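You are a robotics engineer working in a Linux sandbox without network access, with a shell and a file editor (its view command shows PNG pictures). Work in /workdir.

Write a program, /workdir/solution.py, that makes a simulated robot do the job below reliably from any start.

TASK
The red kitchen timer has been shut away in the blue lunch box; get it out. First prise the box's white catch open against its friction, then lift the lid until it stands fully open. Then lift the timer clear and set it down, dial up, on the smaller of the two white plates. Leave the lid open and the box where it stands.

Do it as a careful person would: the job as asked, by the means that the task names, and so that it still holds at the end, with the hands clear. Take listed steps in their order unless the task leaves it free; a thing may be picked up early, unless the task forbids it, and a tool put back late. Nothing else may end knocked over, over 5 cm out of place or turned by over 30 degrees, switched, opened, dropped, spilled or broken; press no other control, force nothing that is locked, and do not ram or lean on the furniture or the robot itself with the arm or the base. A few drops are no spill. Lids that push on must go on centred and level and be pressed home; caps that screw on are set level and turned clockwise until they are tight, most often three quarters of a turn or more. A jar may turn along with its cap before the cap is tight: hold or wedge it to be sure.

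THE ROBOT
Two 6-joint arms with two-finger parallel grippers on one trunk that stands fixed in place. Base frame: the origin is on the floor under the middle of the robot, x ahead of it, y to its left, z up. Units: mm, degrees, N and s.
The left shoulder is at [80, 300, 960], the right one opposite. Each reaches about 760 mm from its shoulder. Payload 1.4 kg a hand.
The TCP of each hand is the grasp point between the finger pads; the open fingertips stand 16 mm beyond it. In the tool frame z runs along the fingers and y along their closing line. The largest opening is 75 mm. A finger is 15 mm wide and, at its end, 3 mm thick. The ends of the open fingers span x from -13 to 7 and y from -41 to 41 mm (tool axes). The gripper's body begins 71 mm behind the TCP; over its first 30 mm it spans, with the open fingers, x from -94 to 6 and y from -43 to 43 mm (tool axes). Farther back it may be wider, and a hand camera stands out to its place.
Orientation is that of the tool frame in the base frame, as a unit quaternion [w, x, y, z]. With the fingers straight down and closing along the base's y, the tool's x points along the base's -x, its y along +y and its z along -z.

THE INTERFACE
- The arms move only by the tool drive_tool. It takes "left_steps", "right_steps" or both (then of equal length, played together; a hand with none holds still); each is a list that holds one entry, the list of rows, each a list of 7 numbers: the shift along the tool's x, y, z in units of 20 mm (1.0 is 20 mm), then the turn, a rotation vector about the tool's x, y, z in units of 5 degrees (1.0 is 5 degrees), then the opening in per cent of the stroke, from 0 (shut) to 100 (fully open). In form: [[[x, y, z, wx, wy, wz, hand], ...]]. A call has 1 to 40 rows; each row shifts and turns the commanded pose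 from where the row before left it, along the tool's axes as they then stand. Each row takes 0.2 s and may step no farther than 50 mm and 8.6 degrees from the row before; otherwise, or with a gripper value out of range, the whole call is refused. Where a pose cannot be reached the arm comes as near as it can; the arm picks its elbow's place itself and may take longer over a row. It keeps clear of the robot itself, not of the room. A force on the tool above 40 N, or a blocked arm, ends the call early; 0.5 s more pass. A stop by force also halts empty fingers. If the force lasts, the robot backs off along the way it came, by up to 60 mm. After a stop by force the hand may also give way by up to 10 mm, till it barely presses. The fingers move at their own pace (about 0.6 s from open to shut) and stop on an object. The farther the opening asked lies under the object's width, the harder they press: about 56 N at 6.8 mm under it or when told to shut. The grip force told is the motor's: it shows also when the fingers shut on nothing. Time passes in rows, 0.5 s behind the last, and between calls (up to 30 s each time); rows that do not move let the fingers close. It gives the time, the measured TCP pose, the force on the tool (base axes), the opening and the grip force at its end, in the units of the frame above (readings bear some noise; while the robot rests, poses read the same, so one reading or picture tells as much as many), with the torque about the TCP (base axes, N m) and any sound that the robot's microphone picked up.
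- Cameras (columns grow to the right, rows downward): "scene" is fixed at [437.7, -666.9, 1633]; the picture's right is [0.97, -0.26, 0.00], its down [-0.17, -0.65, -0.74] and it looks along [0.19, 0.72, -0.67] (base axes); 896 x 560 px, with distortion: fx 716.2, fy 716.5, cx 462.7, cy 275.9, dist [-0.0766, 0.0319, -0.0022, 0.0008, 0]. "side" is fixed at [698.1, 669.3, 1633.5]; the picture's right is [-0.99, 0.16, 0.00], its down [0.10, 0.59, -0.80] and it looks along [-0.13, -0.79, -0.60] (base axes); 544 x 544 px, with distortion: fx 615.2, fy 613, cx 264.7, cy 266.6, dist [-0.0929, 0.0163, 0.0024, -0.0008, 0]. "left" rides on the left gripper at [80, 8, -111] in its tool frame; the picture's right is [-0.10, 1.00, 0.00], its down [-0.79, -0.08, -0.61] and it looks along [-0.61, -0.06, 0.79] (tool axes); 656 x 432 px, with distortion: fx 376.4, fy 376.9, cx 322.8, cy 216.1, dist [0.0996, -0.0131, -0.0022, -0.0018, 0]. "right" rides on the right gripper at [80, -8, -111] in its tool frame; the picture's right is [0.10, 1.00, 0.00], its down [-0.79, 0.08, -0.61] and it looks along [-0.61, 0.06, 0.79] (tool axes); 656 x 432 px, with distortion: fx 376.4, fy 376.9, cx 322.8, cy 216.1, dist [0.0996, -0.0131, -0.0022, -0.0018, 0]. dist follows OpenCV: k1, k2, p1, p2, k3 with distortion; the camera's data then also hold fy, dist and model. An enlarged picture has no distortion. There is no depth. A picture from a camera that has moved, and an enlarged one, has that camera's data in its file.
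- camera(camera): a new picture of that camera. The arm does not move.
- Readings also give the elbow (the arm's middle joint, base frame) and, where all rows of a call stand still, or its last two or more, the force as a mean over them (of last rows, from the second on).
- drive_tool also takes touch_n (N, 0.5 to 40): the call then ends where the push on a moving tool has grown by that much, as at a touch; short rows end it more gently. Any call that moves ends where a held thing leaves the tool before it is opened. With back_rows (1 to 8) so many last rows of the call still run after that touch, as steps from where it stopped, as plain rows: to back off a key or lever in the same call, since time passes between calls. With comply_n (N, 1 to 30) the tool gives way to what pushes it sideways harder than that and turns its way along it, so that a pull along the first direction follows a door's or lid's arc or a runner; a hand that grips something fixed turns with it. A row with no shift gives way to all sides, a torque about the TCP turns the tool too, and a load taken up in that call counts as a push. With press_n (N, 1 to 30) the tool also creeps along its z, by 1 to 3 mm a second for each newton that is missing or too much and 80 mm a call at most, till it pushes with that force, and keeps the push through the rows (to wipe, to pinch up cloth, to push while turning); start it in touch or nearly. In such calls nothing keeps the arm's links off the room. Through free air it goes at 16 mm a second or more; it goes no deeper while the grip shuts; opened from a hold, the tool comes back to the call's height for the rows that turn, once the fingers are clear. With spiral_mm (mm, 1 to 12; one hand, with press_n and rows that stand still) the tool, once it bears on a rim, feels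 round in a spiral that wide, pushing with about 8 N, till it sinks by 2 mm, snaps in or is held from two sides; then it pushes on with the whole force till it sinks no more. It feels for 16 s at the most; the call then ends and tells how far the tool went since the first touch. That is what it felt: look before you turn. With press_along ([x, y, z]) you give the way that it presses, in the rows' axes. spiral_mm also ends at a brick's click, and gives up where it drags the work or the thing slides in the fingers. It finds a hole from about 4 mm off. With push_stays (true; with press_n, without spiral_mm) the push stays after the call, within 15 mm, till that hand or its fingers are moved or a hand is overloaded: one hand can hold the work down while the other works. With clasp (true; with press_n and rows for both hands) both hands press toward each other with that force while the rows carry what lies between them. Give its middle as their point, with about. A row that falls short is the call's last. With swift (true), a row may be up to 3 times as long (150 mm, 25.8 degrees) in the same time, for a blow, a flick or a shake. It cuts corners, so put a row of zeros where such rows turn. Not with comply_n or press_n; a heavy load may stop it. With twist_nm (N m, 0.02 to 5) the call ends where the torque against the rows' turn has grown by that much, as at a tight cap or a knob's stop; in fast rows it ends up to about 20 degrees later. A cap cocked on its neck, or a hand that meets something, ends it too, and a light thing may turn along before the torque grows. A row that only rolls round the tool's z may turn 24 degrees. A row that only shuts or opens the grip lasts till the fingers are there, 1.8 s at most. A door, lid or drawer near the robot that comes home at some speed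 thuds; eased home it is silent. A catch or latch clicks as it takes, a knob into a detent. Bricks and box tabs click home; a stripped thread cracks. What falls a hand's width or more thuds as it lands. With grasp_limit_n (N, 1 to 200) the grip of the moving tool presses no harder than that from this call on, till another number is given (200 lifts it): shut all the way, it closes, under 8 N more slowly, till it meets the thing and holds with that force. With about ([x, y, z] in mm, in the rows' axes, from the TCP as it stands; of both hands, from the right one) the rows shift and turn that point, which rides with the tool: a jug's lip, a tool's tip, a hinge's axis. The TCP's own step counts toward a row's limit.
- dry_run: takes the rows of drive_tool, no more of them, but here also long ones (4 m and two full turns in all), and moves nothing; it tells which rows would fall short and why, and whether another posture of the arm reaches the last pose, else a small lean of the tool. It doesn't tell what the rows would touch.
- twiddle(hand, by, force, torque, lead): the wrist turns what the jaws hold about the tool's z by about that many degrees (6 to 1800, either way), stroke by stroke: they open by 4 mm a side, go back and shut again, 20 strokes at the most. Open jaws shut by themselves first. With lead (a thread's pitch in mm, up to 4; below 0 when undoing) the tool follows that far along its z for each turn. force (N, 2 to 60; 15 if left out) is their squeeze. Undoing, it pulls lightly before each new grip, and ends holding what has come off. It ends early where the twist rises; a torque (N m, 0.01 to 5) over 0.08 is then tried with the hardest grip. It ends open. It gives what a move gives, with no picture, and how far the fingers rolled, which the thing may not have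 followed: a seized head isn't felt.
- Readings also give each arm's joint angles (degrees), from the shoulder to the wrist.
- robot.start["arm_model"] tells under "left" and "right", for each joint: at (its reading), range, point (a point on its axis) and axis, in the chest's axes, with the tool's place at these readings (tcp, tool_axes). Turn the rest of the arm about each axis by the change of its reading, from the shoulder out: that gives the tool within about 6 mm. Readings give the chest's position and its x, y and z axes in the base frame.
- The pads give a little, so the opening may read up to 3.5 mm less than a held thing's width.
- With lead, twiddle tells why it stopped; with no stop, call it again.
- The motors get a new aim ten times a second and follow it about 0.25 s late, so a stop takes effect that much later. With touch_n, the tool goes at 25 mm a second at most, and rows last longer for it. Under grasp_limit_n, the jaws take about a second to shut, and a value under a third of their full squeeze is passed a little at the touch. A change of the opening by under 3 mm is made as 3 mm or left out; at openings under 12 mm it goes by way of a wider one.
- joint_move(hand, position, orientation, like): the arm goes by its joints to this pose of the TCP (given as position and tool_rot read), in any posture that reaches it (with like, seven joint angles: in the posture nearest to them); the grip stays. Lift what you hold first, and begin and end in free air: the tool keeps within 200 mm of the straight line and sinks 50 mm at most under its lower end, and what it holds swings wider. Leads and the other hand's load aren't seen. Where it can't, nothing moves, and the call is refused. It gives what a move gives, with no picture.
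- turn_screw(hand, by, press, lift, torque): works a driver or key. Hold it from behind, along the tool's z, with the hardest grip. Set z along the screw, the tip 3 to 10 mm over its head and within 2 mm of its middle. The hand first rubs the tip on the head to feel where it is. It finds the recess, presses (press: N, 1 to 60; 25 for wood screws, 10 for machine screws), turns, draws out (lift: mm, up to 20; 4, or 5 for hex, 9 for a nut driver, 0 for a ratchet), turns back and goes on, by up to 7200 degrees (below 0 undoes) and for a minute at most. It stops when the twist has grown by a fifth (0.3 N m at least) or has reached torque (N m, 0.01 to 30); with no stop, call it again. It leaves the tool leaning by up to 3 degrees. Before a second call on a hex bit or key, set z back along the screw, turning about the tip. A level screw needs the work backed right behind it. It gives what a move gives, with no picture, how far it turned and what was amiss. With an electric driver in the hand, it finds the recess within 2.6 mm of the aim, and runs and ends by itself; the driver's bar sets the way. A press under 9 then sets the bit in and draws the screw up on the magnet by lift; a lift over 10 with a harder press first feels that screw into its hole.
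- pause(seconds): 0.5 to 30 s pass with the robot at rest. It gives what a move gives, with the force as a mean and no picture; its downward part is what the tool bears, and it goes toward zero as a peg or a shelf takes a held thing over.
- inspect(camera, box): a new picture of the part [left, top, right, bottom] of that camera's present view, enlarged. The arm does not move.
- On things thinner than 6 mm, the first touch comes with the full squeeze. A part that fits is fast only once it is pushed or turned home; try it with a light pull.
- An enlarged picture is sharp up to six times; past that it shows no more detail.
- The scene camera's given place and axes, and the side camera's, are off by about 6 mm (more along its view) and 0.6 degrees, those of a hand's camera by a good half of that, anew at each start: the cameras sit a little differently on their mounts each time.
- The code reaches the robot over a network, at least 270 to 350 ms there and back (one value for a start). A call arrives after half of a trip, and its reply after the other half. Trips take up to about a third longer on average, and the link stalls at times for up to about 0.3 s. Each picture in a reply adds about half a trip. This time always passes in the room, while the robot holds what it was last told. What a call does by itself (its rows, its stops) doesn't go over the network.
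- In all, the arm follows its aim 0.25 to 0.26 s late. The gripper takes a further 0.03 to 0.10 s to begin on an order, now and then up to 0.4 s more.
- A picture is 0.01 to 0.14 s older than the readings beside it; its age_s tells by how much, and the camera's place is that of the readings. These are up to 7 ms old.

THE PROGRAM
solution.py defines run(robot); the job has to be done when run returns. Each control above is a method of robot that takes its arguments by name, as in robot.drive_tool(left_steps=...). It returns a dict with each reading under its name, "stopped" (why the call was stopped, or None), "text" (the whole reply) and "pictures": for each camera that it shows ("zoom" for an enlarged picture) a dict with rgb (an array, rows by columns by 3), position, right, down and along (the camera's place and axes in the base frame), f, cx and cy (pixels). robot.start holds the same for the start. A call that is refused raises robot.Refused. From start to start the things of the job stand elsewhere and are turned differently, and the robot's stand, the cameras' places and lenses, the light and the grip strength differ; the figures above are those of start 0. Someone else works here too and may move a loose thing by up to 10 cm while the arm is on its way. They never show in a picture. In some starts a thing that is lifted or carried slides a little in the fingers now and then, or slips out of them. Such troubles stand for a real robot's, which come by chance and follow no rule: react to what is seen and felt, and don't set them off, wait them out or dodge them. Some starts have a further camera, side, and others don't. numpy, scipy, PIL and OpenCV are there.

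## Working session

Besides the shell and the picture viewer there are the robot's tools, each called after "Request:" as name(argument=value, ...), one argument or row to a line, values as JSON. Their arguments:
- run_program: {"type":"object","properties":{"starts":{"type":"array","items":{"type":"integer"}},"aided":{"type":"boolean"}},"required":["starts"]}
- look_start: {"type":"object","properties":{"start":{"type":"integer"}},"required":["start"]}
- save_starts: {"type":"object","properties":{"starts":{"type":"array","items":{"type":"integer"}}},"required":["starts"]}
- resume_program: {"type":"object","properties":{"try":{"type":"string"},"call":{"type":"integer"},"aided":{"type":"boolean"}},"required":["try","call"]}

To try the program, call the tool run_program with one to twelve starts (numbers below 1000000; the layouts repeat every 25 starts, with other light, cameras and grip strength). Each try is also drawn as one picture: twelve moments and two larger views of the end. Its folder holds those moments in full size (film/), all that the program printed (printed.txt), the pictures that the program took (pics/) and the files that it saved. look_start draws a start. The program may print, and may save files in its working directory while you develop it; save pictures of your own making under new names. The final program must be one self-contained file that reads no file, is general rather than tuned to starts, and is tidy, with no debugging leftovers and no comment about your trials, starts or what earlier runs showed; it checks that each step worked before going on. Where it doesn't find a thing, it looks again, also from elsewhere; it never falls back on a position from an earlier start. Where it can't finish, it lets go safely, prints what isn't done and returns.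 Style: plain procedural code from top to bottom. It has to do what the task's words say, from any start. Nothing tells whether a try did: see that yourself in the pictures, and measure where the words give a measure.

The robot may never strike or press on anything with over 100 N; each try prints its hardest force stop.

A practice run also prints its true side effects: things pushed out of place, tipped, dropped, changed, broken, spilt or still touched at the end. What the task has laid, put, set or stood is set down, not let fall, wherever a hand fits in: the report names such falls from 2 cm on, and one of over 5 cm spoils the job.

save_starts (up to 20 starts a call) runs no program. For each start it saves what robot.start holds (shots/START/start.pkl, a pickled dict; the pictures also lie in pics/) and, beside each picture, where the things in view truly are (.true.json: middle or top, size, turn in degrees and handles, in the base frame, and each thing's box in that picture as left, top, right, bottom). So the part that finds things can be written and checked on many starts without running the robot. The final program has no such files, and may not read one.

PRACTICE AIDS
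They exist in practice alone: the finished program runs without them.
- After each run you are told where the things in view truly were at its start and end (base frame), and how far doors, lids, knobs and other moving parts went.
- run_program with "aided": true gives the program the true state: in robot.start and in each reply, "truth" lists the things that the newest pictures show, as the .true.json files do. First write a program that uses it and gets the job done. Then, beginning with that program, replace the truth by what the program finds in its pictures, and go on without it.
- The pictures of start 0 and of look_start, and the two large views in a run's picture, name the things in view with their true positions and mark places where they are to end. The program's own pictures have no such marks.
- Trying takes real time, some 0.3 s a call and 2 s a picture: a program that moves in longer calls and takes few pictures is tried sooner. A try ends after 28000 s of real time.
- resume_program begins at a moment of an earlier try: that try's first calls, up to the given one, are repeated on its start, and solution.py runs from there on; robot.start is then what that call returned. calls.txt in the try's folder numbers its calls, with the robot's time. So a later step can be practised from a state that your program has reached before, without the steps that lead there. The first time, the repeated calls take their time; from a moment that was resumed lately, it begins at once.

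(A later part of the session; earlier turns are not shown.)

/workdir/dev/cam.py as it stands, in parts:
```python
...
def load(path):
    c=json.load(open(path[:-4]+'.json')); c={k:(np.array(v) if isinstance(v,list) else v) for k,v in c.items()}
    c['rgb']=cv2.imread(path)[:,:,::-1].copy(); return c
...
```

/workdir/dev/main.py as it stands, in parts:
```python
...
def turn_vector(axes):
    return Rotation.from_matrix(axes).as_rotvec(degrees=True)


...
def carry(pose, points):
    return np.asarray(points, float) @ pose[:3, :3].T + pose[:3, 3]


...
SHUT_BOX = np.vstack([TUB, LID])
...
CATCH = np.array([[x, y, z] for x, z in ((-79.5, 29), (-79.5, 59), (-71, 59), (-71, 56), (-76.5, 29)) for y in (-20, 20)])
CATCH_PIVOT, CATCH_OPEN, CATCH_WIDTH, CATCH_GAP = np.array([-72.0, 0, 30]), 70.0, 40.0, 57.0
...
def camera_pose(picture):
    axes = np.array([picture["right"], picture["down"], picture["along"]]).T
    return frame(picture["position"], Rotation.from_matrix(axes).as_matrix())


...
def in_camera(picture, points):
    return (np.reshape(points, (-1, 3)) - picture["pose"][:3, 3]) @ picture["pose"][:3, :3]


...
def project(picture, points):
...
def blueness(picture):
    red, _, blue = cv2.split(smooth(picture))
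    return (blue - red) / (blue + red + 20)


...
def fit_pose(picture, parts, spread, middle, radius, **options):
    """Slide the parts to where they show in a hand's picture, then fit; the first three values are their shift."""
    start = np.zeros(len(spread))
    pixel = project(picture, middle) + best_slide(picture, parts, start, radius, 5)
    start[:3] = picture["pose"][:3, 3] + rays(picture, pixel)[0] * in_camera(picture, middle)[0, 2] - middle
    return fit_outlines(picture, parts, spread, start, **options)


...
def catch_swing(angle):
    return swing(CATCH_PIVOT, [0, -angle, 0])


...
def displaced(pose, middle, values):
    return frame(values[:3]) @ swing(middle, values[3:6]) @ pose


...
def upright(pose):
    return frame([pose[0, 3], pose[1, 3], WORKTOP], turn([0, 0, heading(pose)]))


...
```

```bash
cd /workdir/dev; cat main.py | sed -n 421,1000p
```

```text
        _, pixels, normals = outline(picture, shape(values), 2 * spacing)
        inner, outer = (sample(score, slides[:, None] + pixels + depth * normals) for depth in (-probe, probe))
        total += np.nansum(np.clip(inner - outer, -0.3, 0.3), axis=1)
    return slides[total.argmax()]


def fit_pose(picture, parts, spread, middle, radius, **options):
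    """Slide the parts to where they show in a hand's picture, then fit; the first three values are their shift."""
    start = np.zeros(len(spread))
    pixel = project(picture, middle) + best_slide(picture, parts, start, radius, 5)
    start[:3] = picture["pose"][:3, 3] + rays(picture, pixel)[0] * in_camera(picture, middle)[0, 2] - middle
    return fit_outlines(picture, parts, spread, start, **options)


def calibrate(arm):
    """Find the error of the hand camera's place from where it shows the open fingertips."""
    picture = look(arm)
    picture["pose"] = frame(-arm["mount"]) @ picture["mounted"]
    fingers, darkness = [FINGERTIP * [1, side, 1] for side in (-1, 1)], -lightness(picture)
    parts = [(lambda values, finger=finger: finger - values, darkness, 1.5) for finger in fingers]
    tips = np.array([finger[2] for finger in fingers])
    seen = project(picture, tips) + [best_slide(picture, [part], np.zeros(3), 28, 2) for part in parts]
    rough = least_squares(lambda values: (project(picture, tips - values) - seen).ravel(), np.zeros(3)).x
    values, shares = fit_outlines(picture, parts, [8, 8, 8], rough, (3, 2, 2))
    found = min(shares) > 0.42 and np.linalg.norm(values) < 18
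    if found:
        arm["mount"] = values
    return found


# ---------------------------------------------------------------- finding things with the fixed cameras

def in_workspace(point):
    return 350 < point[0] < 950 and abs(point[1]) < 600


def box_in_room(picture):
    """Pose of the shut box with its catch side toward the robot, or None."""
    blue = blueness(picture)
    for pixels in blobs(blue > 0.2):
        points = at_height(picture, pixels, WORKTOP + 45)
        middle = (np.percentile(points, 2, axis=0) + np.percentile(points, 98, axis=0)) / 2
        if not in_workspace(middle) or len(pixels) * (in_camera(picture, middle)[0, 2] / picture["f"]) ** 2 < 4000:
            continue

        def placed(values):
            return frame(np.r_[middle[:2] + values[:2], WORKTOP], turn([0, 0, values[2]]))

        parts = [(lambda values: carry(placed(values), SHUT_BOX), blue, 3)]
        fits = [fit_outlines(picture, parts, [25, 25, 25], [0, 0, yaw], (22, 14, 8, 4, 3, 2)) for yaw in (0, -30, 30)]
        values, (share,) = max(fits, key=lambda fit: fit[1][0])
        if share > 0.35 and abs(values[2]) < 60:
            return placed(values)
    return None


def plate_in_room(picture):
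    """Foot of the small plate: the circle of its size that is lighter than its surroundings all round."""
    light, cell = lightness(picture), 4.0
    xs, ys = np.arange(220, 1080, cell), np.arange(-730, 730, cell)
    grid = np.stack(np.meshgrid(xs, ys, [WORKTOP + PLATE_RIM], indexing="ij"), axis=-1)
    plan = sample(light, project(picture, grid)).reshape(len(xs), len(ys))
    border = 30

    def slid(point):
        i, j = np.round(point[:2] / cell).astype(int) + border
        return plan[i:i + len(xs) - 2 * border, j:j + len(ys) - 2 * border]

    contrasts = np.nan_to_num([slid(inner) - slid(outer) for inner, outer in zip(circle(PLATE_RADIUS - 8, 0), circle(PLATE_RADIUS + 8, 0))])
    merit = np.clip(contrasts, -0.4, 0.4).mean(axis=0)
    i, j = np.unravel_index(merit.argmax(), merit.shape)
    foot = np.array([xs[i + border], ys[j + border], WORKTOP])
    parts = [(lambda values: (PLATE * [values[2], values[2], 1]) + foot + [values[0], values[1], 0], light, 3)]
    values, (share,) = fit_outlines(picture, parts, [10, 10, 0.03], [0, 0, 1], (6, 3, 2))
    if merit.max() < 0.22 or share < 0.55 or abs(values[2] - 1) > 0.06:
        return None
    return foot + [values[0], values[1], 0]


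def timer_in_room(picture):
    """Rough foot of the timer from its red cap, or None."""
    for pixels in blobs(redness(picture) > 0.42):
        middle = at_height(picture, (pixels.min(axis=0) + pixels.max(axis=0)) / 2, WORKTOP + 60)[0]
        area = len(pixels) * (in_camera(picture, middle)[0, 2] / picture["f"]) ** 2
        if in_workspace(middle) and 400 < area < 4500:
            return np.r_[middle[:2], WORKTOP + BOX_FLOOR]
    return None


def survey(arms, finder, name):
    """Ask the fixed cameras; where they do not show the thing, take the arms out of the way and ask again."""
    for attempt in range(3):
        for picture in room_pictures(arms[0]["robot"]):
            found = finder(picture)
            if found is not None:
                return found
        for arm in arms:
            withdraw(arm)
            if attempt:
                move(arm, [frame([-30, 0.4 * arm["home"][1, 3], 0]) @ rest_pose(arm)])
    raise Halt("the %s was not found" % name)


# ---------------------------------------------------------------- finding things with a hand camera

def catch_swing(angle):
    return swing(CATCH_PIVOT, [0, -angle, 0])


def lid_swing(angle):
    return swing(HINGE, [0, angle, 0])


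def displaced(pose, middle, values):
    return frame(values[:3]) @ swing(middle, values[3:6]) @ pose


def see_shut_box(picture, box, angle):
    """Pose of the shut box and the angle of its catch as the picture shows them, or None."""
    blue, middle = blueness(picture), carry(box, CATCH_PIVOT)
    parts = [(lambda values: carry(displaced(box, middle, values), SHUT_BOX), blue, 5),
             (lambda values: carry(displaced(box, middle, values) @ catch_swing(angle + values[6]), CATCH), -blue, 2)]
    values, shares = fit_pose(picture, parts, [12, 12, 12, 4, 4, 4, 15], middle, 70, reaches=(24, 16, 10, 6, 3, 2))
    if shares[0] < 0.4 or shares[1] < 0.6:
        return None
    return displaced(box, middle, values), angle + values[6]


def see_open_box(picture, box):
    """Pose of the open box and the angle of its lid as the picture shows them, or None."""
    blue, middle = blueness(picture), carry(box, [0, 0, BOX_RIM])
    parts = [(lambda values: carry(displaced(box, middle, values), TUB), blue, 4),
             (lambda values: carry(displaced(box, middle, values) @ lid_swing(LID_OPEN + values[6]), LID), blue, 4),
             (lambda values: carry(displaced(box, middle, values) @ catch_swing(CATCH_OPEN), CATCH), -blue, 3)]
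    values, shares = fit_pose(picture, parts, [12, 12, 12, 3, 3, 3, 5], middle, 50)
    if shares[0] < 0.3 or shares[1] < 0.2:
        return None
    return displaced(box, middle, values), LID_OPEN + values[6]


def see_timer(picture, pose):
    """Foot of the timer, which is expected about at this pose, from its red cap; or None."""
    red, cap = redness(picture), carry(pose, TIMER_CAP)
    middle = cap.mean(axis=0)
    depth = in_camera(picture, middle)[0, 2]
    for pixels in blobs(red > 0.42):
        seen = picture["pose"][:3, 3] + rays(picture, pixels.mean(axis=0))[0] * depth
        if np.linalg.norm(seen - middle) > 110 or len(pixels) * (depth / picture["f"]) ** 2 < 150:
            continue
        parts = [(lambda values: cap + values, red, 2)]
        values, (share,) = fit_outlines(picture, parts, [20, 20, 20], seen - middle, (20, 14, 8, 4, 3, 2))
        if share > 0.5:
            return pose[:3, 3] + values
    return None


def see_plate(picture, plate):
    """Pose of the small plate as the picture shows it, or None."""
    pose, middle = frame(plate), plate + [0, 0, PLATE_RIM]
    parts = [(lambda values: carry(displaced(pose, middle, values), PLATE), lightness(picture), 3)]
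    values, (share,) = fit_pose(picture, parts, [12, 12, 12, 3, 3, 0.01], middle, 60)
    return displaced(pose, middle, values) if share > 0.45 else None


# ---------------------------------------------------------------- opening the box

def upright(pose):
    return frame([pose[0, 3], pose[1, 3], WORKTOP], turn([0, 0, heading(pose)]))


def prepare(arm):
    """Calibrate the hand's camera, against other backgrounds if need be, and bring the hand to rest."""
    if not arm["mount"].any() and not calibrate(arm):
        for pitch in (15, 30, 45):
            move(arm, [tool(rest_pose(arm)[:3, 3], pitch)], opening=FULL_OPENING)
            if calibrate(arm):
                break
    withdraw(arm)


def see_catch(picture, box, angle):
    """Like see_shut_box, but also tries other angles of the catch than the expected one."""
    for guess in (angle, 0, CATCH_OPEN / 2, CATCH_OPEN):
        seen = see_shut_box(picture, box, guess)
        if seen is not None:
            return seen
    return None


def face_box(arms):
    """Bring the nearer hand before the shut box. Gives that arm and the box's pose."""
    for _ in range(4):
        box = survey(arms, box_in_room, "lunch box")
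        arm = min(arms, key=lambda arm: np.linalg.norm(arm["points"][0] - box[:3, 3]))
        prepare(arm)
        settle(arm, [leaning(arm, carry(box, [-150, 0, 115]), 28, heading(box))], within=5)
        seen = see_catch(look(arm), box, 0)
        if seen is not None and np.linalg.norm(seen[0][:3, 3] - box[:3, 3]) < 40:
            correct(arm, seen[0], box)
            return arm, box
        withdraw(arm)
    raise Halt("the lunch box did not show in the hand's camera")


def swing_catch(arm, box, angle):
    """Pinch the catch by its sides and turn it one stroke about its pivot. Gives the angle it should have now."""
    sine = np.sin(np.radians(angle))
    pinch = box @ tool([-87 - 5 * sine, 0, 50 - 8 * sine], 41)
    settle(arm, [frame(-8 * box[:3, 0]) @ pinch])
    move(arm, [pinch], step=4, free=False)
    grip(arm, 0, grasp_limit_n=30)
    if abs(arm["width"] - CATCH_WIDTH) < 3.5:
        stroke = min(39.0, CATCH_OPEN + 2 - angle)
        held = np.linalg.inv(box) @ true_pose(arm)
        move(arm, [box @ catch_swing(part) @ held for part in np.linspace(0, stroke, int(stroke / 3) + 2)[1:]], free=False)
        angle = min(angle + stroke, CATCH_OPEN)
    grip(arm, CATCH_GAP)
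    move(arm, [frame(-12 * box[:3, 0]) @ true_pose(arm)])
    return angle


def prop(angle, point, along, pitch):
    """Tool pose in the box frame at which a point of the lid lies that far along the fingers' slanting edges."""
    return tool(carry(lid_swing(angle), point), pitch) @ frame(-FINGER_CORNER - along * FINGER_SLANT)


def lift_lid(arm, box):
    """Raise the lid by its tab, then carry it by its rim on both fingers until it tips back."""
    under = box @ prop(0, LID_TAB, 20, 55)
    settle(arm, [frame(-10 * box[:3, 0]) @ under], opening=CATCH_GAP)
    move(arm, [under], step=4, free=False)
    path = [prop(angle, LID_TAB, 20, pitch) for angle, pitch in ((5, 55), (10, 56), (18, 72))]
    path += [prop(angle, LID_RIM, np.interp(angle, [25, 45, 65], [12.4, 16, 22]), 80) for angle in range(25, 86, 5)]
    move(arm, [box @ pose for pose in path], step=7, free=False)
    move(arm, [leaning(arm, carry(box, [-20, 0, 170]), 70, heading(box))])


def open_box(arms, undone):
    """Open the catch and then the lid, looking after every stroke. Gives the box's pose."""
    arm, box = face_box(arms)
    angle = 0.0
    for _ in range(10):
        settle(arm, [box @ tool([-112 - angle / 10, 0, 52], 42)], within=3, opening=CATCH_GAP)
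        seen = see_catch(look(arm), box, angle)
        if seen is None:
            withdraw(arm)
            arm, box = face_box(arms)
            continue
        box, angle = upright(seen[0]), seen[1]
        correct(arm, seen[0], box)
        if angle < CATCH_OPEN - 7:
            angle = swing_catch(arm, box, angle)
            continue
        undone.discard("open the catch")
        lift_lid(arm, box)
        for place, pitch in (([-135, 0, 130], 34), ([-165, 0, 130], 26)):
            settle(arm, [leaning(arm, carry(box, place), pitch, heading(box))], within=5, opening=FULL_OPENING)
            seen = see_open_box(look(arm), box)
            if seen is not None and seen[1] > LID_OPEN - 8:
                undone.discard("open the lid")
                return upright(seen[0])
    raise Halt("the lunch box did not come open")


# ---------------------------------------------------------------- moving the timer

def hold_pose(arm, foot, pitch):
    return tool(foot + [0, 0, TIMER_GRIP], pitch, bearing(arm, foot))


def hover_pose(arm, foot, pitch, rise):
    return leaning(arm, foot + [0, 0, TIMER_GRIP + rise], pitch, bearing(arm, foot), 14)


def view(arm, foot):
    """Look down at a place on the worktop from well above it."""
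    yaw = bearing(arm, foot)
    settle(arm, [leaning(arm, foot + turn([0, 0, yaw]) @ [-135, 0, 125], 34, yaw)], within=5, opening=FULL_OPENING)
    return look(arm)


def level_gap(first, second):
    return np.linalg.norm((first - second)[:2])


def hold_pitch(arm, *feet):
    """The steepest pitch at which the arm can hold the timer at all these places, or None."""
    for pitch in HOLD_PITCHES:
        if all(reaches(arm, hold_pose(arm, foot + [0, 0, 8], pitch)) for foot in feet):
            return pitch
    return None


def plate_spot(arm, plate, pitch):
    """The place on the plate nearest to its middle that the arm reaches at this pitch, or None."""
    toward = turn([0, 0, bearing(arm, plate)])[:, 0]
    for offset in range(0, 49, 3):
        spot = plate - offset * toward + [0, 0, PLATE_FLOOR]
        if reaches(arm, hold_pose(arm, spot, pitch)):
            return spot
    return None


def handover_spot(arms, box, plate):
    """The roomiest place that both arms reach beside the box, no nearer to the worktop's edge than the box itself."""
    spots = np.mgrid[box[0, 3] - 45:box[0, 3] + 40:4, box[1, 3]:plate[1]:60j, WORKTOP:WORKTOP:1j].reshape(3, -1).T
    body = carry(box, np.vstack([TUB, carry(catch_swing(CATCH_OPEN), CATCH), carry(lid_swing(LID_OPEN), LID)]))
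    hull = cv2.convexHull(body[:, :2].astype(np.float32))
    room = np.array([min(-cv2.pointPolygonTest(hull, (float(x), float(y)), True) - 10, np.hypot(x - plate[0], y - plate[1]) - PLATE_RADIUS)
                     for x, y, _ in spots])
    for index in np.argsort(-room)[:200:4]:
        if room[index] > 40 and all(hold_pitch(arm, spots[index]) for arm in arms):
            return spots[index]
    raise Halt("no hand reaches both the timer and the plate")


def plan_carry(arms, timer, plate, box):
    """Which arm takes the timer, at what pitch and where to."""
    able = [arm for arm in arms if hold_pitch(arm, timer)]
    if not able:
        raise Halt("the timer is out of reach")
    arm = min(able, key=lambda arm: level_gap(arm["points"][0], plate))
    spot = plate_spot(arm, plate, HOLD_PITCHES[-1])
    if spot is None:
        spot = handover_spot(arms, box, plate)
    return arm, hold_pitch(arm, timer, spot) or HOLD_PITCHES[-1], spot


def holding(arm):
    return abs(arm["width"] - 2 * TIMER_RADIUS) < 10 and arm["squeeze"] > 10


def pick(arm, timer, pitch):
    """Close in on the timer under the camera's eye and grip it. Gives its foot, or None."""
    for _ in range(3):
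        near = carry(hold_pose(arm, timer, pitch), [0, 0, -62])
        settle(arm, [leaning(arm, near, pitch, bearing(arm, timer))], within=3, opening=FULL_OPENING)
        expected, timer = timer, see_timer(look(arm), frame(timer))
        if timer is None:
            return None
        if np.linalg.norm(timer - expected) > 30:
            return None
        if np.linalg.norm(timer - expected) < 8:
            break
    settle(arm, [hold_pose(arm, timer, pitch)], step=10, within=3)
    grip(arm, 0, grasp_limit_n=200)
    return timer if holding(arm) else None


def let_go(arm):
    """Open the hand and draw it back along its fingers."""
    grip(arm, FULL_OPENING)
    here = true_pose(arm)
    move(arm, [leaning(arm, carry(here, [0, 0, -65]), np.degrees(np.arccos(-here[2, 2])), heading(here))], step=12)


def set_down(arm, spot, pitch, unloaded):
    """Lower the timer and hand its weight over until the hand no longer follows; then ease the push."""
    for depth in range(3, 40, 7):
        before = true_pose(arm)[2, 3]
        goal = hover_pose(arm, spot, pitch, -depth)
        moved = move(arm, [goal], step=3, free=False, bias=unloaded)
        if not moved or not holding(arm) or before - true_pose(arm)[2, 3] < 3:
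            break
    move(arm, [frame(true_pose(arm)[:3, 3] - [0, 0, 3], goal[:3, :3])], free=False)


def transport(arm, timer, spot, pitch, box):
    """Lift the gripped timer, take it sideways clear of the lid and set it down. False where it is lost on the way."""
    x, y, _ = carry(np.linalg.inv(box), timer)
    rise = BOX_RIM + 17 if abs(x) < 70 and abs(y) < 105 else PLATE_RIM + 18
    aside = np.r_[min(timer[0], spot[0]), timer[1] + 0.62 * (spot[1] - timer[1]), timer[2]]
    unloaded = arm["bias"]
    settle(arm, [hover_pose(arm, timer, pitch, rise)], within=6, step=10)
    if holding(arm):
        look(arm)
        move(arm, [hover_pose(arm, aside, pitch, rise)], step=18)
    if holding(arm):
        look(arm)
        move(arm, [hover_pose(arm, spot, pitch, 34)], step=14)
    if not holding(arm):
        arm["bias"] = unloaded
        return False
    set_down(arm, spot, pitch, unloaded)
    return True


def find_timer(arms, arm, timer):
    """Foot of the timer as the hand's camera shows it: where it is expected, or else where the fixed cameras see it."""
    for _ in range(3):
        seen = see_timer(view(arm, timer), frame(timer))
        if seen is not None:
            return seen
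        withdraw(arm)
        timer = survey(arms, timer_in_room, "timer")
    raise Halt("the timer was not found standing upright")


def move_timer(arms, box):
    """Carry the timer to the plate's middle, in two legs where one arm does not reach that far."""
    arm = min(arms, key=lambda arm: np.linalg.norm(arm["points"][0] - box[:3, 3]))
    timer = find_timer(arms, arm, carry(box, [0, 0, BOX_FLOOR]))
    for _ in range(6):
        plate = survey(arms, plate_in_room, "small plate")
        if level_gap(timer, plate) < 27:
            return
        chosen, pitch, spot = plan_carry(arms, timer, plate, box)
        if chosen is not arm:
            withdraw(arm)
            arm = chosen
            prepare(arm)
            seen = see_plate(view(arm, plate), plate)
            if seen is not None:
                correct(arm, seen, frame(plate))
            timer = find_timer(arms, arm, timer)
        gripped = pick(arm, timer, pitch)
        if gripped is not None and transport(arm, gripped, spot, pitch, box):
            timer = spot
        let_go(arm)
        timer = find_timer(arms, arm, timer)
    raise Halt("the timer did not come to stand on the plate")


def run(robot):
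    arms = [new_arm(robot, "right"), new_arm(robot, "left")]
    undone = {"open the catch", "open the lid", "stand the timer on the small plate"}
    try:
        box = open_box(arms, undone)
        move_timer(arms, box)
        print("Done: the lunch box stands open and the timer is on the small plate.")
    except (Halt, robot.Refused) as reason:
        print("Stopped, as %s. Not done: %s." % (reason, ", ".join(sorted(undone))))
    for arm in arms:
        withdraw(arm)
```

```bash
cd /workdir/dev; cat dbg2.py; cat build.sh; cat ov.py; cat show.py; ls /workdir/runs
```

```text
# ======== development wrappers
import pickle, time as _time
np.set_printoptions(precision=1,suppress=True,linewidth=200)
import builtins
_DBG=open('dbg.txt','w')
def _p(*a,**k):
    k.setdefault('file',_DBG); k['flush']=True; builtins.print(*a,**k)
LOG=[]; G=globals(); STATE={'truth':{}, 'calls':0}
ZOOM=False
def _keep(tag,picture,**extra):
    LOG.append((tag,picture,extra))
def _truth(r):
    for t in r.get('truth',[]) or []: STATE['truth'][t['name']]=t
def _tr():
    T=STATE['truth']; o=[]
    for k,n in (('lunch box catch','c'),('lunch box lid','l')):
        if k in T: o.append('%s=%.0f'%(n,T[k]['now']))
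    for k,n in (('lunch box','box'),('kitchen timer','tim'),('crumby side plate','pl')):
        if k in T: o.append('%s=%s'%(n,[int(v) for v in T[k]['centre']]+[int(T[k]['yaw'])]+([T[k]['tilt']] if T[k]['tilt'] else [])))
    return ' '.join(o)
def _pose(p):
    return '%s p%.0f y%.0f'%(p[:3,3],np.degrees(np.arccos(-p[2,2])),heading(p))
class _Robot:
    def __init__(s,r): s.r=r; s.start=r.start; s.Refused=r.Refused; _truth(r.start)
    def __getattr__(s,n):
        def f(**k):
            rep=getattr(s.r,n)(**k); STATE['calls']+=1; _truth(rep); STATE['t']=rep.get('time'); STATE['rep']=rep
            if rep.get('stopped') or 'out of reach' in rep['text']: _p('  !! call',STATE['calls'],rep['stopped'],rep['text'][:200].replace('\n',' | '))
            for l in rep['text'].split('\n'):
                if 'sound' in l or 'microphone' in l: _p('  ~~ call',STATE['calls'],l[:120])
            if n=='camera' and k['camera'] in('scene','side'):
                p=dict(rep['pictures'][k['camera']]); p['pose']=camera_pose(p); _keep(k['camera'],p)
            return rep
        return f
def _wrap(name,after):
    f=G[name]
    def g(*a,**k):
        r=f(*a,**k); after(r,*a,**k); return r
    G[name]=g
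FIT=[None]
_wrap('fit_outlines',lambda r,*a,**k:FIT.__setitem__(0,r))
def _fit(): return '%s %s'%(FIT[0][0],(100*np.array(FIT[0][1])).astype(int))
_wrap('look',lambda r,arm:_keep('%s%d'%(arm['hand'][0],STATE['calls']),r,tcp=true_pose(arm),truth=dict(STATE['truth'])))
def _seen(name):
    def after(r,picture,*a):
        LOG[-1][2].setdefault('fits',[]).append((name,a,r))
        _p('%3d'%STATE['calls'],name,'FAIL' if r is None else 'ok',_fit(),'' if r is None else (r if name=='see_timer' else ('%.0f'%r[1] if isinstance(r,tuple) else r[:3,3])),_tr() if name!='see_timer' else '')
    return after
for n in ('see_shut_box','see_open_box','see_timer','see_plate'): _wrap(n,_seen(n))
_wrap('calibrate',lambda r,arm:_p('calibrate',arm['hand'],r,_fit()))
_wrap('correct',lambda r,arm,*a:_p('    shift',arm['shift'],'skew',turn_vector(arm['skew'][:3,:3])))
_wrap('survey',lambda r,arms,f,n:_p('%3d'%STATE['calls'],'survey',n,r if r.ndim==1 else (r[:3,3],round(heading(r),1))))
_wrap('grip',lambda r,arm,o,**k:_p('%3d'%STATE['calls'],'grip',o,'->',arm['width'],_pose(true_pose(arm)),'F',STATE['rep'][arm['hand']+'_contact_force']))
_wrap('plan_carry',lambda r,arms,t,p,*a:_p('plan',r[0]['hand'],r[1],r[2],'off %.0f'%level_gap(r[2],p)))
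VERB=open('moves.txt','w')
def _mv(r,arm,goals,*a,**k):
    _p('%3d'%STATE['calls'],arm['hand'][0],'goal',_pose(goals[-1]),'miss',gap(goals[-1],true_pose(arm)),'bias',arm['bias'],'q',arm['joints'],'F',STATE['rep'].get(arm['hand']+'_contact_force'),'w',arm['width'],file=VERB,flush=True)
_wrap('move',_mv)
_run=run
def run(robot):
    try: _run(_Robot(robot))
    finally:
        _p('calls',STATE['calls'],'time',STATE.get('t'))
        for t,p,e in LOG: p['rgb']=np.asarray(p['rgb'])
        pickle.dump(LOG,open('log.pkl','wb'))
#!/bin/bash
cd /workdir/dev; cat main.py dbg2.py $@ > ../solution.py; python3 -m py_compile ../solution.py && echo built
from main import *
import pickle,sys,glob
def overlay(p,name,a,r,score=False):
    im=(255*(p['rgb'][:,:,::-1]/255.)**0.7).astype(np.uint8).copy(); P=[]
    if score: im=cv2.applyColorMap(np.clip((blueness(p)+0.2)*255/0.8,0,255).astype(np.uint8),cv2.COLORMAP_JET)
    if r is not None:
        if name=='see_shut_box': P=[carry(r[0],SHUT_BOX),carry(r[0]@catch_swing(r[1]),CATCH)]
        if name=='see_open_box': P=[carry(r[0],TUB),carry(r[0]@lid_swing(r[1]),LID)]
        if name=='see_timer': P=[TIMER_CAP+r]
        if name=='see_plate': P=[carry(r,PLATE)]
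    for Q in P:
        for u,v in outline(p,Q,5)[1]: cv2.circle(im,(int(round(u)),int(round(v))),1,(0,0,0) if score else (0,255,0),-1)
    return im[::-1,::-1].copy()
if __name__=='__main__':
    ims=[]
    for spec in sys.argv[1:]:
        run,tags=spec.split(':'); L=pickle.load(open(glob.glob('../runs/'+run)[0]+'/log.pkl','rb'))
        for tag,p,e in L:
            for t in tags.split(','):
                if tag==t.rstrip('s'):
                    im=overlay(p,*(e.get('fits') or [(None,None,None)])[-1],score=t.endswith('s')); cv2.putText(im,run+' '+tag,(4,420),0,.6,(0,255,255),2); ims.append(im[60:])
    k=2 if len(ims)<5 else 3
    while len(ims)%k: ims.append(0*ims[0])
    cv2.imwrite('/tmp/a.png',np.vstack([np.hstack(ims[i:i+k]) for i in range(0,len(ims),k)]))
import sys,glob,pickle,cv2,numpy as np
run=sys.argv[1] if len(sys.argv)>1 and sys.argv[1]!='-' else sorted(glob.glob('/workdir/runs/*'))[-1]
L=pickle.load(open(run+'/log.pkl','rb'))
sel=[int(a) for a in sys.argv[2:]] or range(len(L))
ims=[]
for k in sel:
    tag,p,e=L[k]; im=(255*(p['rgb'][:,:,::-1]/255.)**0.8).astype(np.uint8)
    if 'mounted' in p: im=im[::-1,::-1]
    im=cv2.resize(im,(int(im.shape[1]*300/im.shape[0]),300),interpolation=cv2.INTER_AREA); im=np.pad(im,((0,0),(0,max(0,480-im.shape[1])),(0,0)))[:,:480].copy()
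    cv2.putText(im,f'{k} {tag}',(4,18),0,.6,(0,255,255),2); ims.append(im)
while len(ims)%3: ims.append(0*ims[0])
cv2.imwrite('/tmp/a.png',np.vstack([np.hstack(ims[k:k+3]) for k in range(0,len(ims),3)]))
002_start0
003_start0
004_start0
005_start0
006_start0
007_start0
008_start2
009_start2
010_start0
010_start1
010_start3
010_start4
010_start5
010_start7
011_start3
012_start3
013_start4
014_start3
014_start6
014_start7
014_start8
```

```bash
cd /workdir/dev; cat ../runs/014_start7/dbg.txt; python3 ov.py '014_start7:r10,r21,r32,r32s'
```

```text
  1 survey lunch box (array([ 683.2, -122.2,  900. ]), np.float64(0.2))
calibrate right True [ 3.1 -1.9  1.6] [62 64]
  7 see_shut_box ok [-14.3   0.5  -3.6  -1.5   1.6   0.5  -2.8] [75 75] -3 c=0 l=-0 box=[670, -120, 921, -90] pl=[701, 172, 910, 88]
    shift [ 5.3 -7.7 -0.5] skew [-1.1 -1.6  1.2]
 10 see_shut_box ok [-1.2  0.6  0.8 -0.3  0.1  0.2  7.7] [59 69] 8 c=0 l=-0 box=[670, -120, 921, -90] tim=[670, -120, 921, -90] pl=[701, 172, 910, 88]
    shift [ 4.6 -9.2 -1.8] skew [-1.3 -1.7  1.4]
 14 grip 0 -> 39.6 [ 593.8 -123.1  947.6] p40 y0 F [-0.2, 1.1, 1.4]
 16 grip 57.0 -> 56.5 [ 586.4 -121.6  932.8] p79 y1 F [-0.8, -0.3, 1.3]
 21 see_shut_box ok [ 4.4 -1.9  0.  -0.2  1.  -0.2 -3.8] [59 71] 43 c=39 l=-0 box=[673, -119, 921, -90] tim=[673, -119, 921, -90] pl=[701, 172, 910, 88]
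    shift [ -0.1 -10.   -5. ] skew [-1.5 -2.8  1.5]
 25 grip 0 -> 39.6 [ 595.7 -123.7  944.8] p41 y0 F [-2.7, -0.9, 0.3]
 27 grip 57.0 -> 57.6 [ 592.2 -122.4  935.1] p70 y1 F [2.9, 1.2, 0.6]
 32 see_shut_box ok [ 7.4 -0.2 -0.5  1.4  1.3  0.5  0.3] [ 46 100] 70 c=69 l=-0 box=[680, -119, 921, -90] tim=[680, -119, 921, -90] pl=[701, 172, 910, 88]
    shift [-6.2 -3.7 -8.9] skew [-0.4 -4.1  0.6]
    pre [-94.   -0.8  33.8] p55 y-0 c=69 l=-0 box=[680, -119, 921, -90] tim=[680
    under [-88.    0.2  37.3] p55 y-0 c=69 l=-0 box=[682, -119, 921, -89] tim=[682
    [-83.8   0.   46.4] [-88.4  -0.1  42.1] p54 y-0 c=69 l=1 box=[682, -119, 921, -89] tim=[682,
    [-81.5   0.   58.9] [-88.4  -0.3  51.1] p54 y-0 c=69 l=3 box=[682, -119, 921, -89] tim=[682,
    [-71.7   0.   76.7] [-75.3   1.1  71. ] p71 y0 c=69 l=12 box=[695, -119, 921, -88] tim=[695
    [-63.7   0.   91.5] [-64.9   1.4  92.9] p80 y0 c=69 l=21 box=[699, -118, 921, -89] tim=[699
    [-57.4   0.  101.7] [-59.7  -0.  103.6] p80 y-0 c=69 l=26 box=[699, -118, 921, -89] tim=[699
    [-42.1   0.  120.5] [-42.8   1.9 124.9] p80 y0 c=69 l=37 box=[699, -118, 921, -89] tim=[699
    [-23.1   0.  136.1] [-24.1   1.2 140.8] p80 y0 c=69 l=47 box=[699, -118, 921, -89] tim=[699
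    [ -0.9   0.  148. ] [ -2.6   1.4 153.3] p80 y-0 c=69 l=57 box=[699, -118, 921, -89] tim=[699
    [ 22.3   0.  157.3] [ 20.6   0.6 162.2] p81 y0 c=69 l=67 box=[699, -118, 921, -89] tim=[699
    [ 45.9   0.  163.6] [ 44.1   0.  169.4] p80 y0 c=69 l=105 box=[699, -118, 921, -89] tim=[69
 64 see_open_box ok [26.7  1.6  1.2 -0.9 -4.5  1.   3.1] [54 63  6] 108 c=69 l=105 box=[699, -118, 921, -89] tim=[699, -118, 921, -89] pl=[701, 172, 910, 88]
 68 see_timer ok [-21.3   0.2   5.3] [84] [ 701.2 -121.5  909.3] 
 69 survey small plate [717.6 173.4 900. ]
calls 71 time 103.7
```

View /tmp/a.png

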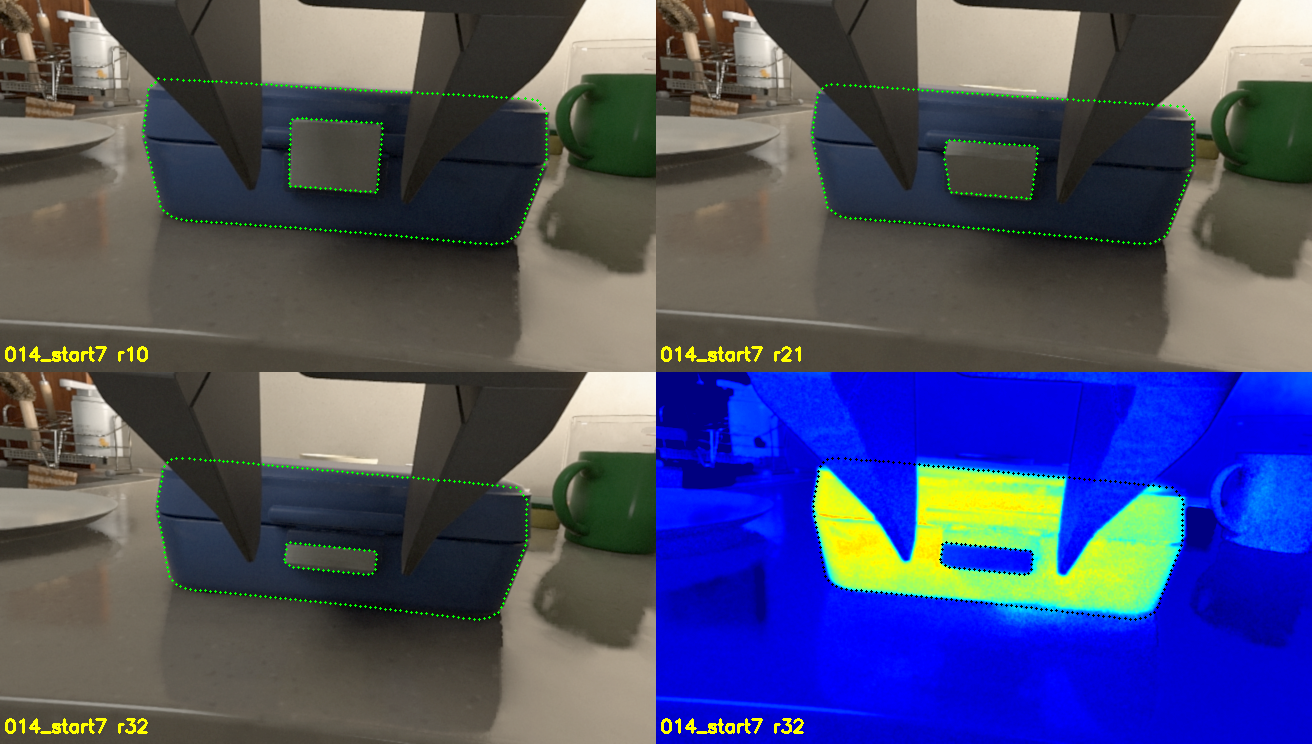

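```bash
cd /workdir/dev; cat > t7.py <<'E'
from main import *
import main,pickle,glob,sys
np.set_printoptions(precision=1,suppress=True,linewidth=200)
def fit(picture,box,angle,rot=4,top=100):
    blue, middle = blueness(picture), carry(box, CATCH_PIVOT)
    parts = [(lambda values: carry(displaced(box, middle, values), SHUT_BOX), blue, 5),
             (lambda values: carry(displaced(box, middle, values) @ catch_swing(angle + values[6]), CATCH), -blue, 2)]
    fe=main.find_edges
    def fe2(picture,points,score,spacing,reach):
        b,p,n,c=fe(picture,points,score,spacing,reach)
        if len(points)==len(SHUT_BOX):
            k=(b@SHUT_BOX)[:,2]<top
            return b[k],p[k],n[k],c
        return b,p,n,c
    main.find_edges=fe2
    values, shares = fit_pose(picture, parts, [12, 12, 12, rot, rot, 4, 15], middle, 70, reaches=(24, 16, 10, 6, 3, 2))
    main.find_edges=fe
    return displaced(box, middle, values), angle + values[6],shares
for d in sorted(glob.glob('../runs/0[01][0489]*')):
    try: L=pickle.load(open(d+'/log.pkl','rb'))
    except Exception: continue
    print(d)
    for tag,p,e in L:
        for name,a,r in e.get('fits',[])[-1:]:
            if name!='see_shut_box': continue
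            out=[]
            for kw in ({},{'top':62}):
                s,ang,sh=fit(p,a[0],a[1],**kw)
                true=upright(s)@np.linalg.inv(s)@p['pose']
                rv=turn_vector(true[:3,:3]@camera_pose(p)[:3,:3].T)
                cam=(np.linalg.inv(s)@e['tcp'])[:3,3]
                out.append('rot %s tcp %s ang %3.0f sh %s'%(rv[:2],cam,ang,(100*np.array(sh)).astype(int)))
            print('  %4s'%tag,'c=%2.0f'%e['truth']['lunch box catch']['now'],' | '.join(out))
E
python3 t7.py
```

```text
../runs/004_start0Traceback (most recent call last):
  File "/workdir/dev/t7.py", line 23, in <module>
    for tag,p,e in L:
        ^^^^^^^
ValueError: not enough values to unpack (expected 3, got 2)
```

```bash
cd /workdir/dev; sed -i "s#'../runs/0\[01\]\[0489\]\*'#'../runs/01[04]*'#" t7.py; python3 t7.py
```

```text
../runs/010_start0
    r5 c= 0 rot [-2.6  0.8] tcp [-148.4    1.6  116.8] ang  -1 sh [81 90] | rot [-2.6  2.9] tcp [-144.9    1.7  120.8] ang  -9 sh [52 97]
    r7 c= 0 rot [-3.2  2.1] tcp [-109.9    2.1   50.8] ang   4 sh [73 73] | rot [-3.2  2.5] tcp [-109.4    2.1   51.1] ang   3 sh [55 73]
   r18 c=39 rot [-3.2  2.2] tcp [-117.9    1.2   55.2] ang  38 sh [ 75 100] | rot [-3.2  3.4] tcp [-117.     1.2   56.4] ang  36 sh [ 56 100]
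   r27 c=70 rot [-3.2  1.9] tcp [-119.9    2.4   52.7] ang  68 sh [75 99] | rot [-3.2  2.2] tcp [-119.6    2.4   53. ] ang  68 sh [ 56 100]
../runs/010_start1
    r5 c= 0 rot [ 1.3 -2.7] tcp [-151.7    0.4  114.7] ang  -1 sh [83 72] | rot [ 1.2 -0.4] tcp [-148.     0.8  119. ] ang  -9 sh [53 92]
    r7 c= 0 rot [ 1.2 -1.4] tcp [-111.5   -1.    55.5] ang   2 sh [72 74] | rot [ 1.2 -1.3] tcp [-111.4   -1.    55.5] ang   2 sh [56 74]
   r17 c=38 rot [ 1.1 -1.2] tcp [-113.2    3.9   54.8] ang  36 sh [ 73 100] | rot [ 1.1 -0.7] tcp [-112.8    3.9   55.3] ang  35 sh [57 98]
   r26 c=70 rot [ 1.2 -1.5] tcp [-117.2    4.8   52.3] ang  68 sh [75 98] | rot [ 1.2 -1.4] tcp [-117.1    4.8   52.3] ang  68 sh [56 99]
../runs/010_start3
    r5 c= 0 rot [-0.6  2.9] tcp [-151.1   -1.4  115.9] ang   0 sh [73 69] | rot [-0.8  5.9] tcp [-146.3   -0.6  122. ] ang -11 sh [47 83]
    r7 c= 0 rot [-0.4  4.5] tcp [-108.8    0.    47.3] ang   4 sh [72 71] | rot [-0.5  5.8] tcp [-108.3    0.    48.7] ang   4 sh [54 73]
   r19 c=40 rot [-0.4  4.7] tcp [-126.7    0.5   55.4] ang  38 sh [75 97] | rot [-0.4  6.7] tcp [-125.1    0.6   57.6] ang  35 sh [52 98]
   r30 c=70 rot [-0.4  4.6] tcp [-126.9    1.5   52.7] ang  67 sh [72 99] | rot [-0.5  5.1] tcp [-126.4    1.5   53.2] ang  67 sh [55 98]
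../runs/010_start4
    r5 c= 0 rot [ 1.3 -3.3] tcp [-150.3    0.3  116.5] ang  -1 sh [86 71] | rot [ 1.2 -0.7] tcp [-145.7    0.7  121. ] ang  -9 sh [51 90]
    r7 c= 0 rot [ 2.  -1.9] tcp [-111.6    2.9   56.3] ang   3 sh [74 72] | rot [ 2.  -1.9] tcp [-111.6    2.8   56.2] ang   3 sh [55 72]
   r15 c=38 rot [ 2.1 -2.1] tcp [-112.7    3.1   54.1] ang  38 sh [73 96] | rot [ 2.1 -0.2] tcp [-111.6    3.1   55.9] ang  34 sh [57 98]
   r23 c=70 rot [ 2. -2.] tcp [-115.7    1.8   53.4] ang  68 sh [ 74 100] | rot [ 2.  -1.7] tcp [-115.4    1.8   53.7] ang  68 sh [ 55 100]
../runs/010_start5
    r5 c= 0 rot [2.1 0.2] tcp [-150.1   -0.9  116.4] ang   0 sh [82 67] | rot [2.3 3.3] tcp [-144.8   -2.   122.2] ang -11 sh [51 81]
    r8 c= 0 rot [2.9 1.8] tcp [-112.1    1.1   53.5] ang   2 sh [73 71] | rot [2.9 1.8] tcp [-112.2    1.1   53.4] ang   2 sh [56 71]
   r18 c=38 rot [3.  2.1] tcp [-118.5    1.2   55.4] ang  36 sh [73 99] | rot [2.9 3.3] tcp [-117.7    1.2   56.6] ang  34 sh [56 98]
   r28 c=70 rot [3.  1.8] tcp [-120.    -1.3   53.9] ang  68 sh [ 73 100] | rot [3.  2.2] tcp [-119.7   -1.3   54.2] ang  67 sh [ 56 100]
../runs/010_start7
    r5 c= 0 rot [ 1.7 -1.5] tcp [-150.6    2.6  114.4] ang  -3 sh [71 68] | rot [1.3 0.8] tcp [-147.3    4.2  119.2] ang -12 sh [51 78]
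   r11 c= 0 rot [ 1.9 -2.3] tcp [-113.9    1.2   50.3] ang   8 sh [58 71] | rot [2.  0.7] tcp [-112.     1.1   53.3] ang   4 sh [52 70]
   r21 c=38 rot [ 1.  -3.2] tcp [-117.5    3.3   53.9] ang  39 sh [40 99] | rot [1.9 0.3] tcp [-114.8    3.1   56.5] ang  35 sh [50 99]
   r30 c=70 rot [ 1.9 -1.8] tcp [-118.8    1.3   54.5] ang  69 sh [ 42 100] | rot [ 2.1 -0.7] tcp [-117.7    1.3   55.2] ang  68 sh [50 99]
../runs/014_start3
    r7 c= 0 rot [-0.5  2.8] tcp [-156.    -5.3  105.4] ang   1 sh [74 69] | rot [-0.7  6. ] tcp [-151.6   -4.6  112.2] ang -12 sh [49 81]
   r10 c= 0 rot [-0.5  4.6] tcp [-110.5   -0.2   52. ] ang   3 sh [74 71] | rot [-0.5  5.9] tcp [-110.1   -0.2   53.7] ang   4 sh [54 71]
   r21 c=39 rot [-0.4  4.8] tcp [-115.5    2.1   55.8] ang  36 sh [74 99] | rot [-0.4  6.2] tcp [-114.4    2.2   57. ] ang  34 sh [53 99]
   r30 c=70 rot [-0.5  4.6] tcp [-116.     2.3   53.5] ang  67 sh [72 98] | rot [-0.5  4.9] tcp [-115.8    2.3   53.7] ang  67 sh [52 97]
../runs/014_start6
    r7 c= 0 rot [-0.2  0.8] tcp [-143.8  -12.9  113.1] ang  -1 sh [80 71] | rot [-0.3  3.4] tcp [-139.8  -12.7  117.8] ang -10 sh [51 87]
   r10 c= 0 rot [-0.5  2.1] tcp [-110.8    0.7   50.6] ang   4 sh [73 72] | rot [-0.5  2.4] tcp [-110.6    0.7   50.9] ang   3 sh [55 72]
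   r21 c=38 rot [-0.5  2.4] tcp [-116.9    2.2   55.5] ang  36 sh [72 99] | rot [-0.5  3.7] tcp [-115.9    2.2   56.6] ang  34 sh [55 98]
   r36 c=70 rot [-0.5  1.9] tcp [-114.6    0.9   51.6] ang  68 sh [68 99] | rot [-0.4  2.5] tcp [-114.1    0.9   52. ] ang  68 sh [56 99]
../runs/014_start7
    r7 c= 0 rot [ 1.5 -1.6] tcp [-138.9   -2.9  118.3] ang  -3 sh [75 75] | rot [1.8 0.5] tcp [-135.8   -4.1  122.2] ang -11 sh [52 78]
   r10 c= 0 rot [ 1.9 -1.7] tcp [-111.1    0.8   49.4] ang   8 sh [59 69] | rot [2.  0.7] tcp [-109.7    0.7   51.9] ang   4 sh [53 70]
   r21 c=39 rot [ 2.1 -2.8] tcp [-121.7    0.7   51.4] ang  43 sh [59 71] | rot [2.1 0.8] tcp [-119.7    0.6   55.9] ang  35 sh [54 99]
   r32 c=69 rot [ 0.7 -4.1] tcp [-127.2    0.7   53.5] ang  70 sh [ 46 100] | rot [ 2.  -0.7] tcp [-125.4    0.1   56.8] ang  67 sh [ 53 100]
../runs/014_start8
    r7 c= 0 rot [-1.2 -0. ] tcp [-135.9   -6.2  114.3] ang  -2 sh [81 66] | rot [-1.3  3. ] tcp [-131.1   -5.7  119.4] ang -13 sh [50 77]
   r10 c= 0 rot [-0.8 -0. ] tcp [-111.8    0.    48.3] ang   8 sh [67 72] | rot [-0.7  3. ] tcp [-110.2   -0.1   51.5] ang   4 sh [54 70]
   r21 c=39 rot [-0.8  1.7] tcp [-120.3   -0.4   57.6] ang  36 sh [69 97] | rot [-0.6  2.7] tcp [-119.4   -0.4   58.5] ang  35 sh [54 98]
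   r31 c=70 rot [-0.7  0.7] tcp [-116.     1.9   51.8] ang  69 sh [ 68 100] | rot [-0.5  1.5] tcp [-115.3    1.8   52.4] ang  68 sh [54 99]
```

```bash
cd /workdir/dev; cat t5.py; cat > t8.py <<'E'
from main import *
import pickle,glob,sys
ims=[]
for d in sorted(sum([glob.glob('../runs/'+a) for a in sys.argv[1:]],[])):
    L=pickle.load(open(d+'/log.pkl','rb'))
    for tag,p,e in L:
        for name,a,r in e.get('fits',[])[-1:]:
            if name!='see_timer': continue
            foot=a[0][:3,3] if r is None or np.linalg.norm(r-a[0][:3,3])>60 else r
            u,v=project(p,foot+[0,0,40])[0]; s=in_camera(p,foot)[0,2]; h=int(60*376/s)
            im=np.pad((255*(p['rgb'][:,:,::-1]/255.)**0.8).astype(np.uint8),((300,300),(300,300),(0,0)))
            c=im[int(v)+300-h:int(v)+300+h,int(u)+300-h:int(u)+300+h][::-1,::-1]
            c=cv2.resize(c,(160,160),interpolation=cv2.INTER_AREA)
            el=np.degrees(np.arctan2(p['pose'][2,3]-foot[2]-60,np.linalg.norm((p['pose'][:3,3]-foot)[:2])))
            cv2.putText(c,'%s %s %.0f'%(d[8:11]+d[17:],tag,el),(2,154),0,.42,(0,255,255),1); ims.append(c)
while len(ims)%9: ims.append(0*ims[0])
cv2.imwrite('/tmp/a.png',np.vstack([np.hstack(ims[i:i+9]) for i in range(0,len(ims),9)]))
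E
python3 t8.py '010*' '014*'
```

```text
from main import *
import pickle,glob,sys
ims=[]
for run in sorted(glob.glob('../runs/010*')):
    L=pickle.load(open(run+'/log.pkl','rb')); n=0
    for tag,p,e in L:
        for name,a,r in e.get('fits',[]):
            if name=='see_timer' and (n<2 or tag in('l80','r82')):
                n+=1
                c=project(p,carry(a[0],[0,0,50]))[0].astype(int); h=int(60*p['f']/in_camera(p,carry(a[0],[0,0,50]))[0,2])
                M=np.array([[h/80,0,c[0]-h],[0,h/80,c[1]-h]])
                cr=lambda im: cv2.warpAffine(im,M,(160,160),flags=cv2.WARP_INVERSE_MAP|cv2.INTER_LINEAR)[::-1,::-1]
                im=cr(p['rgb'][:,:,::-1].copy()).copy(); red=cv2.applyColorMap(np.clip(cr(redness(p))*255/0.8,0,255).astype(np.uint8),cv2.COLORMAP_JET)
                cv2.putText(im,run[-1]+' '+tag,(2,14),0,.5,(0,255,255),1); ims.append(np.vstack([im,red]))
while len(ims)%7: ims.append(0*ims[0])
cv2.imwrite('/tmp/a.png',np.vstack([np.hstack(ims[k:k+7]) for k in range(0,len(ims),7)]))
```

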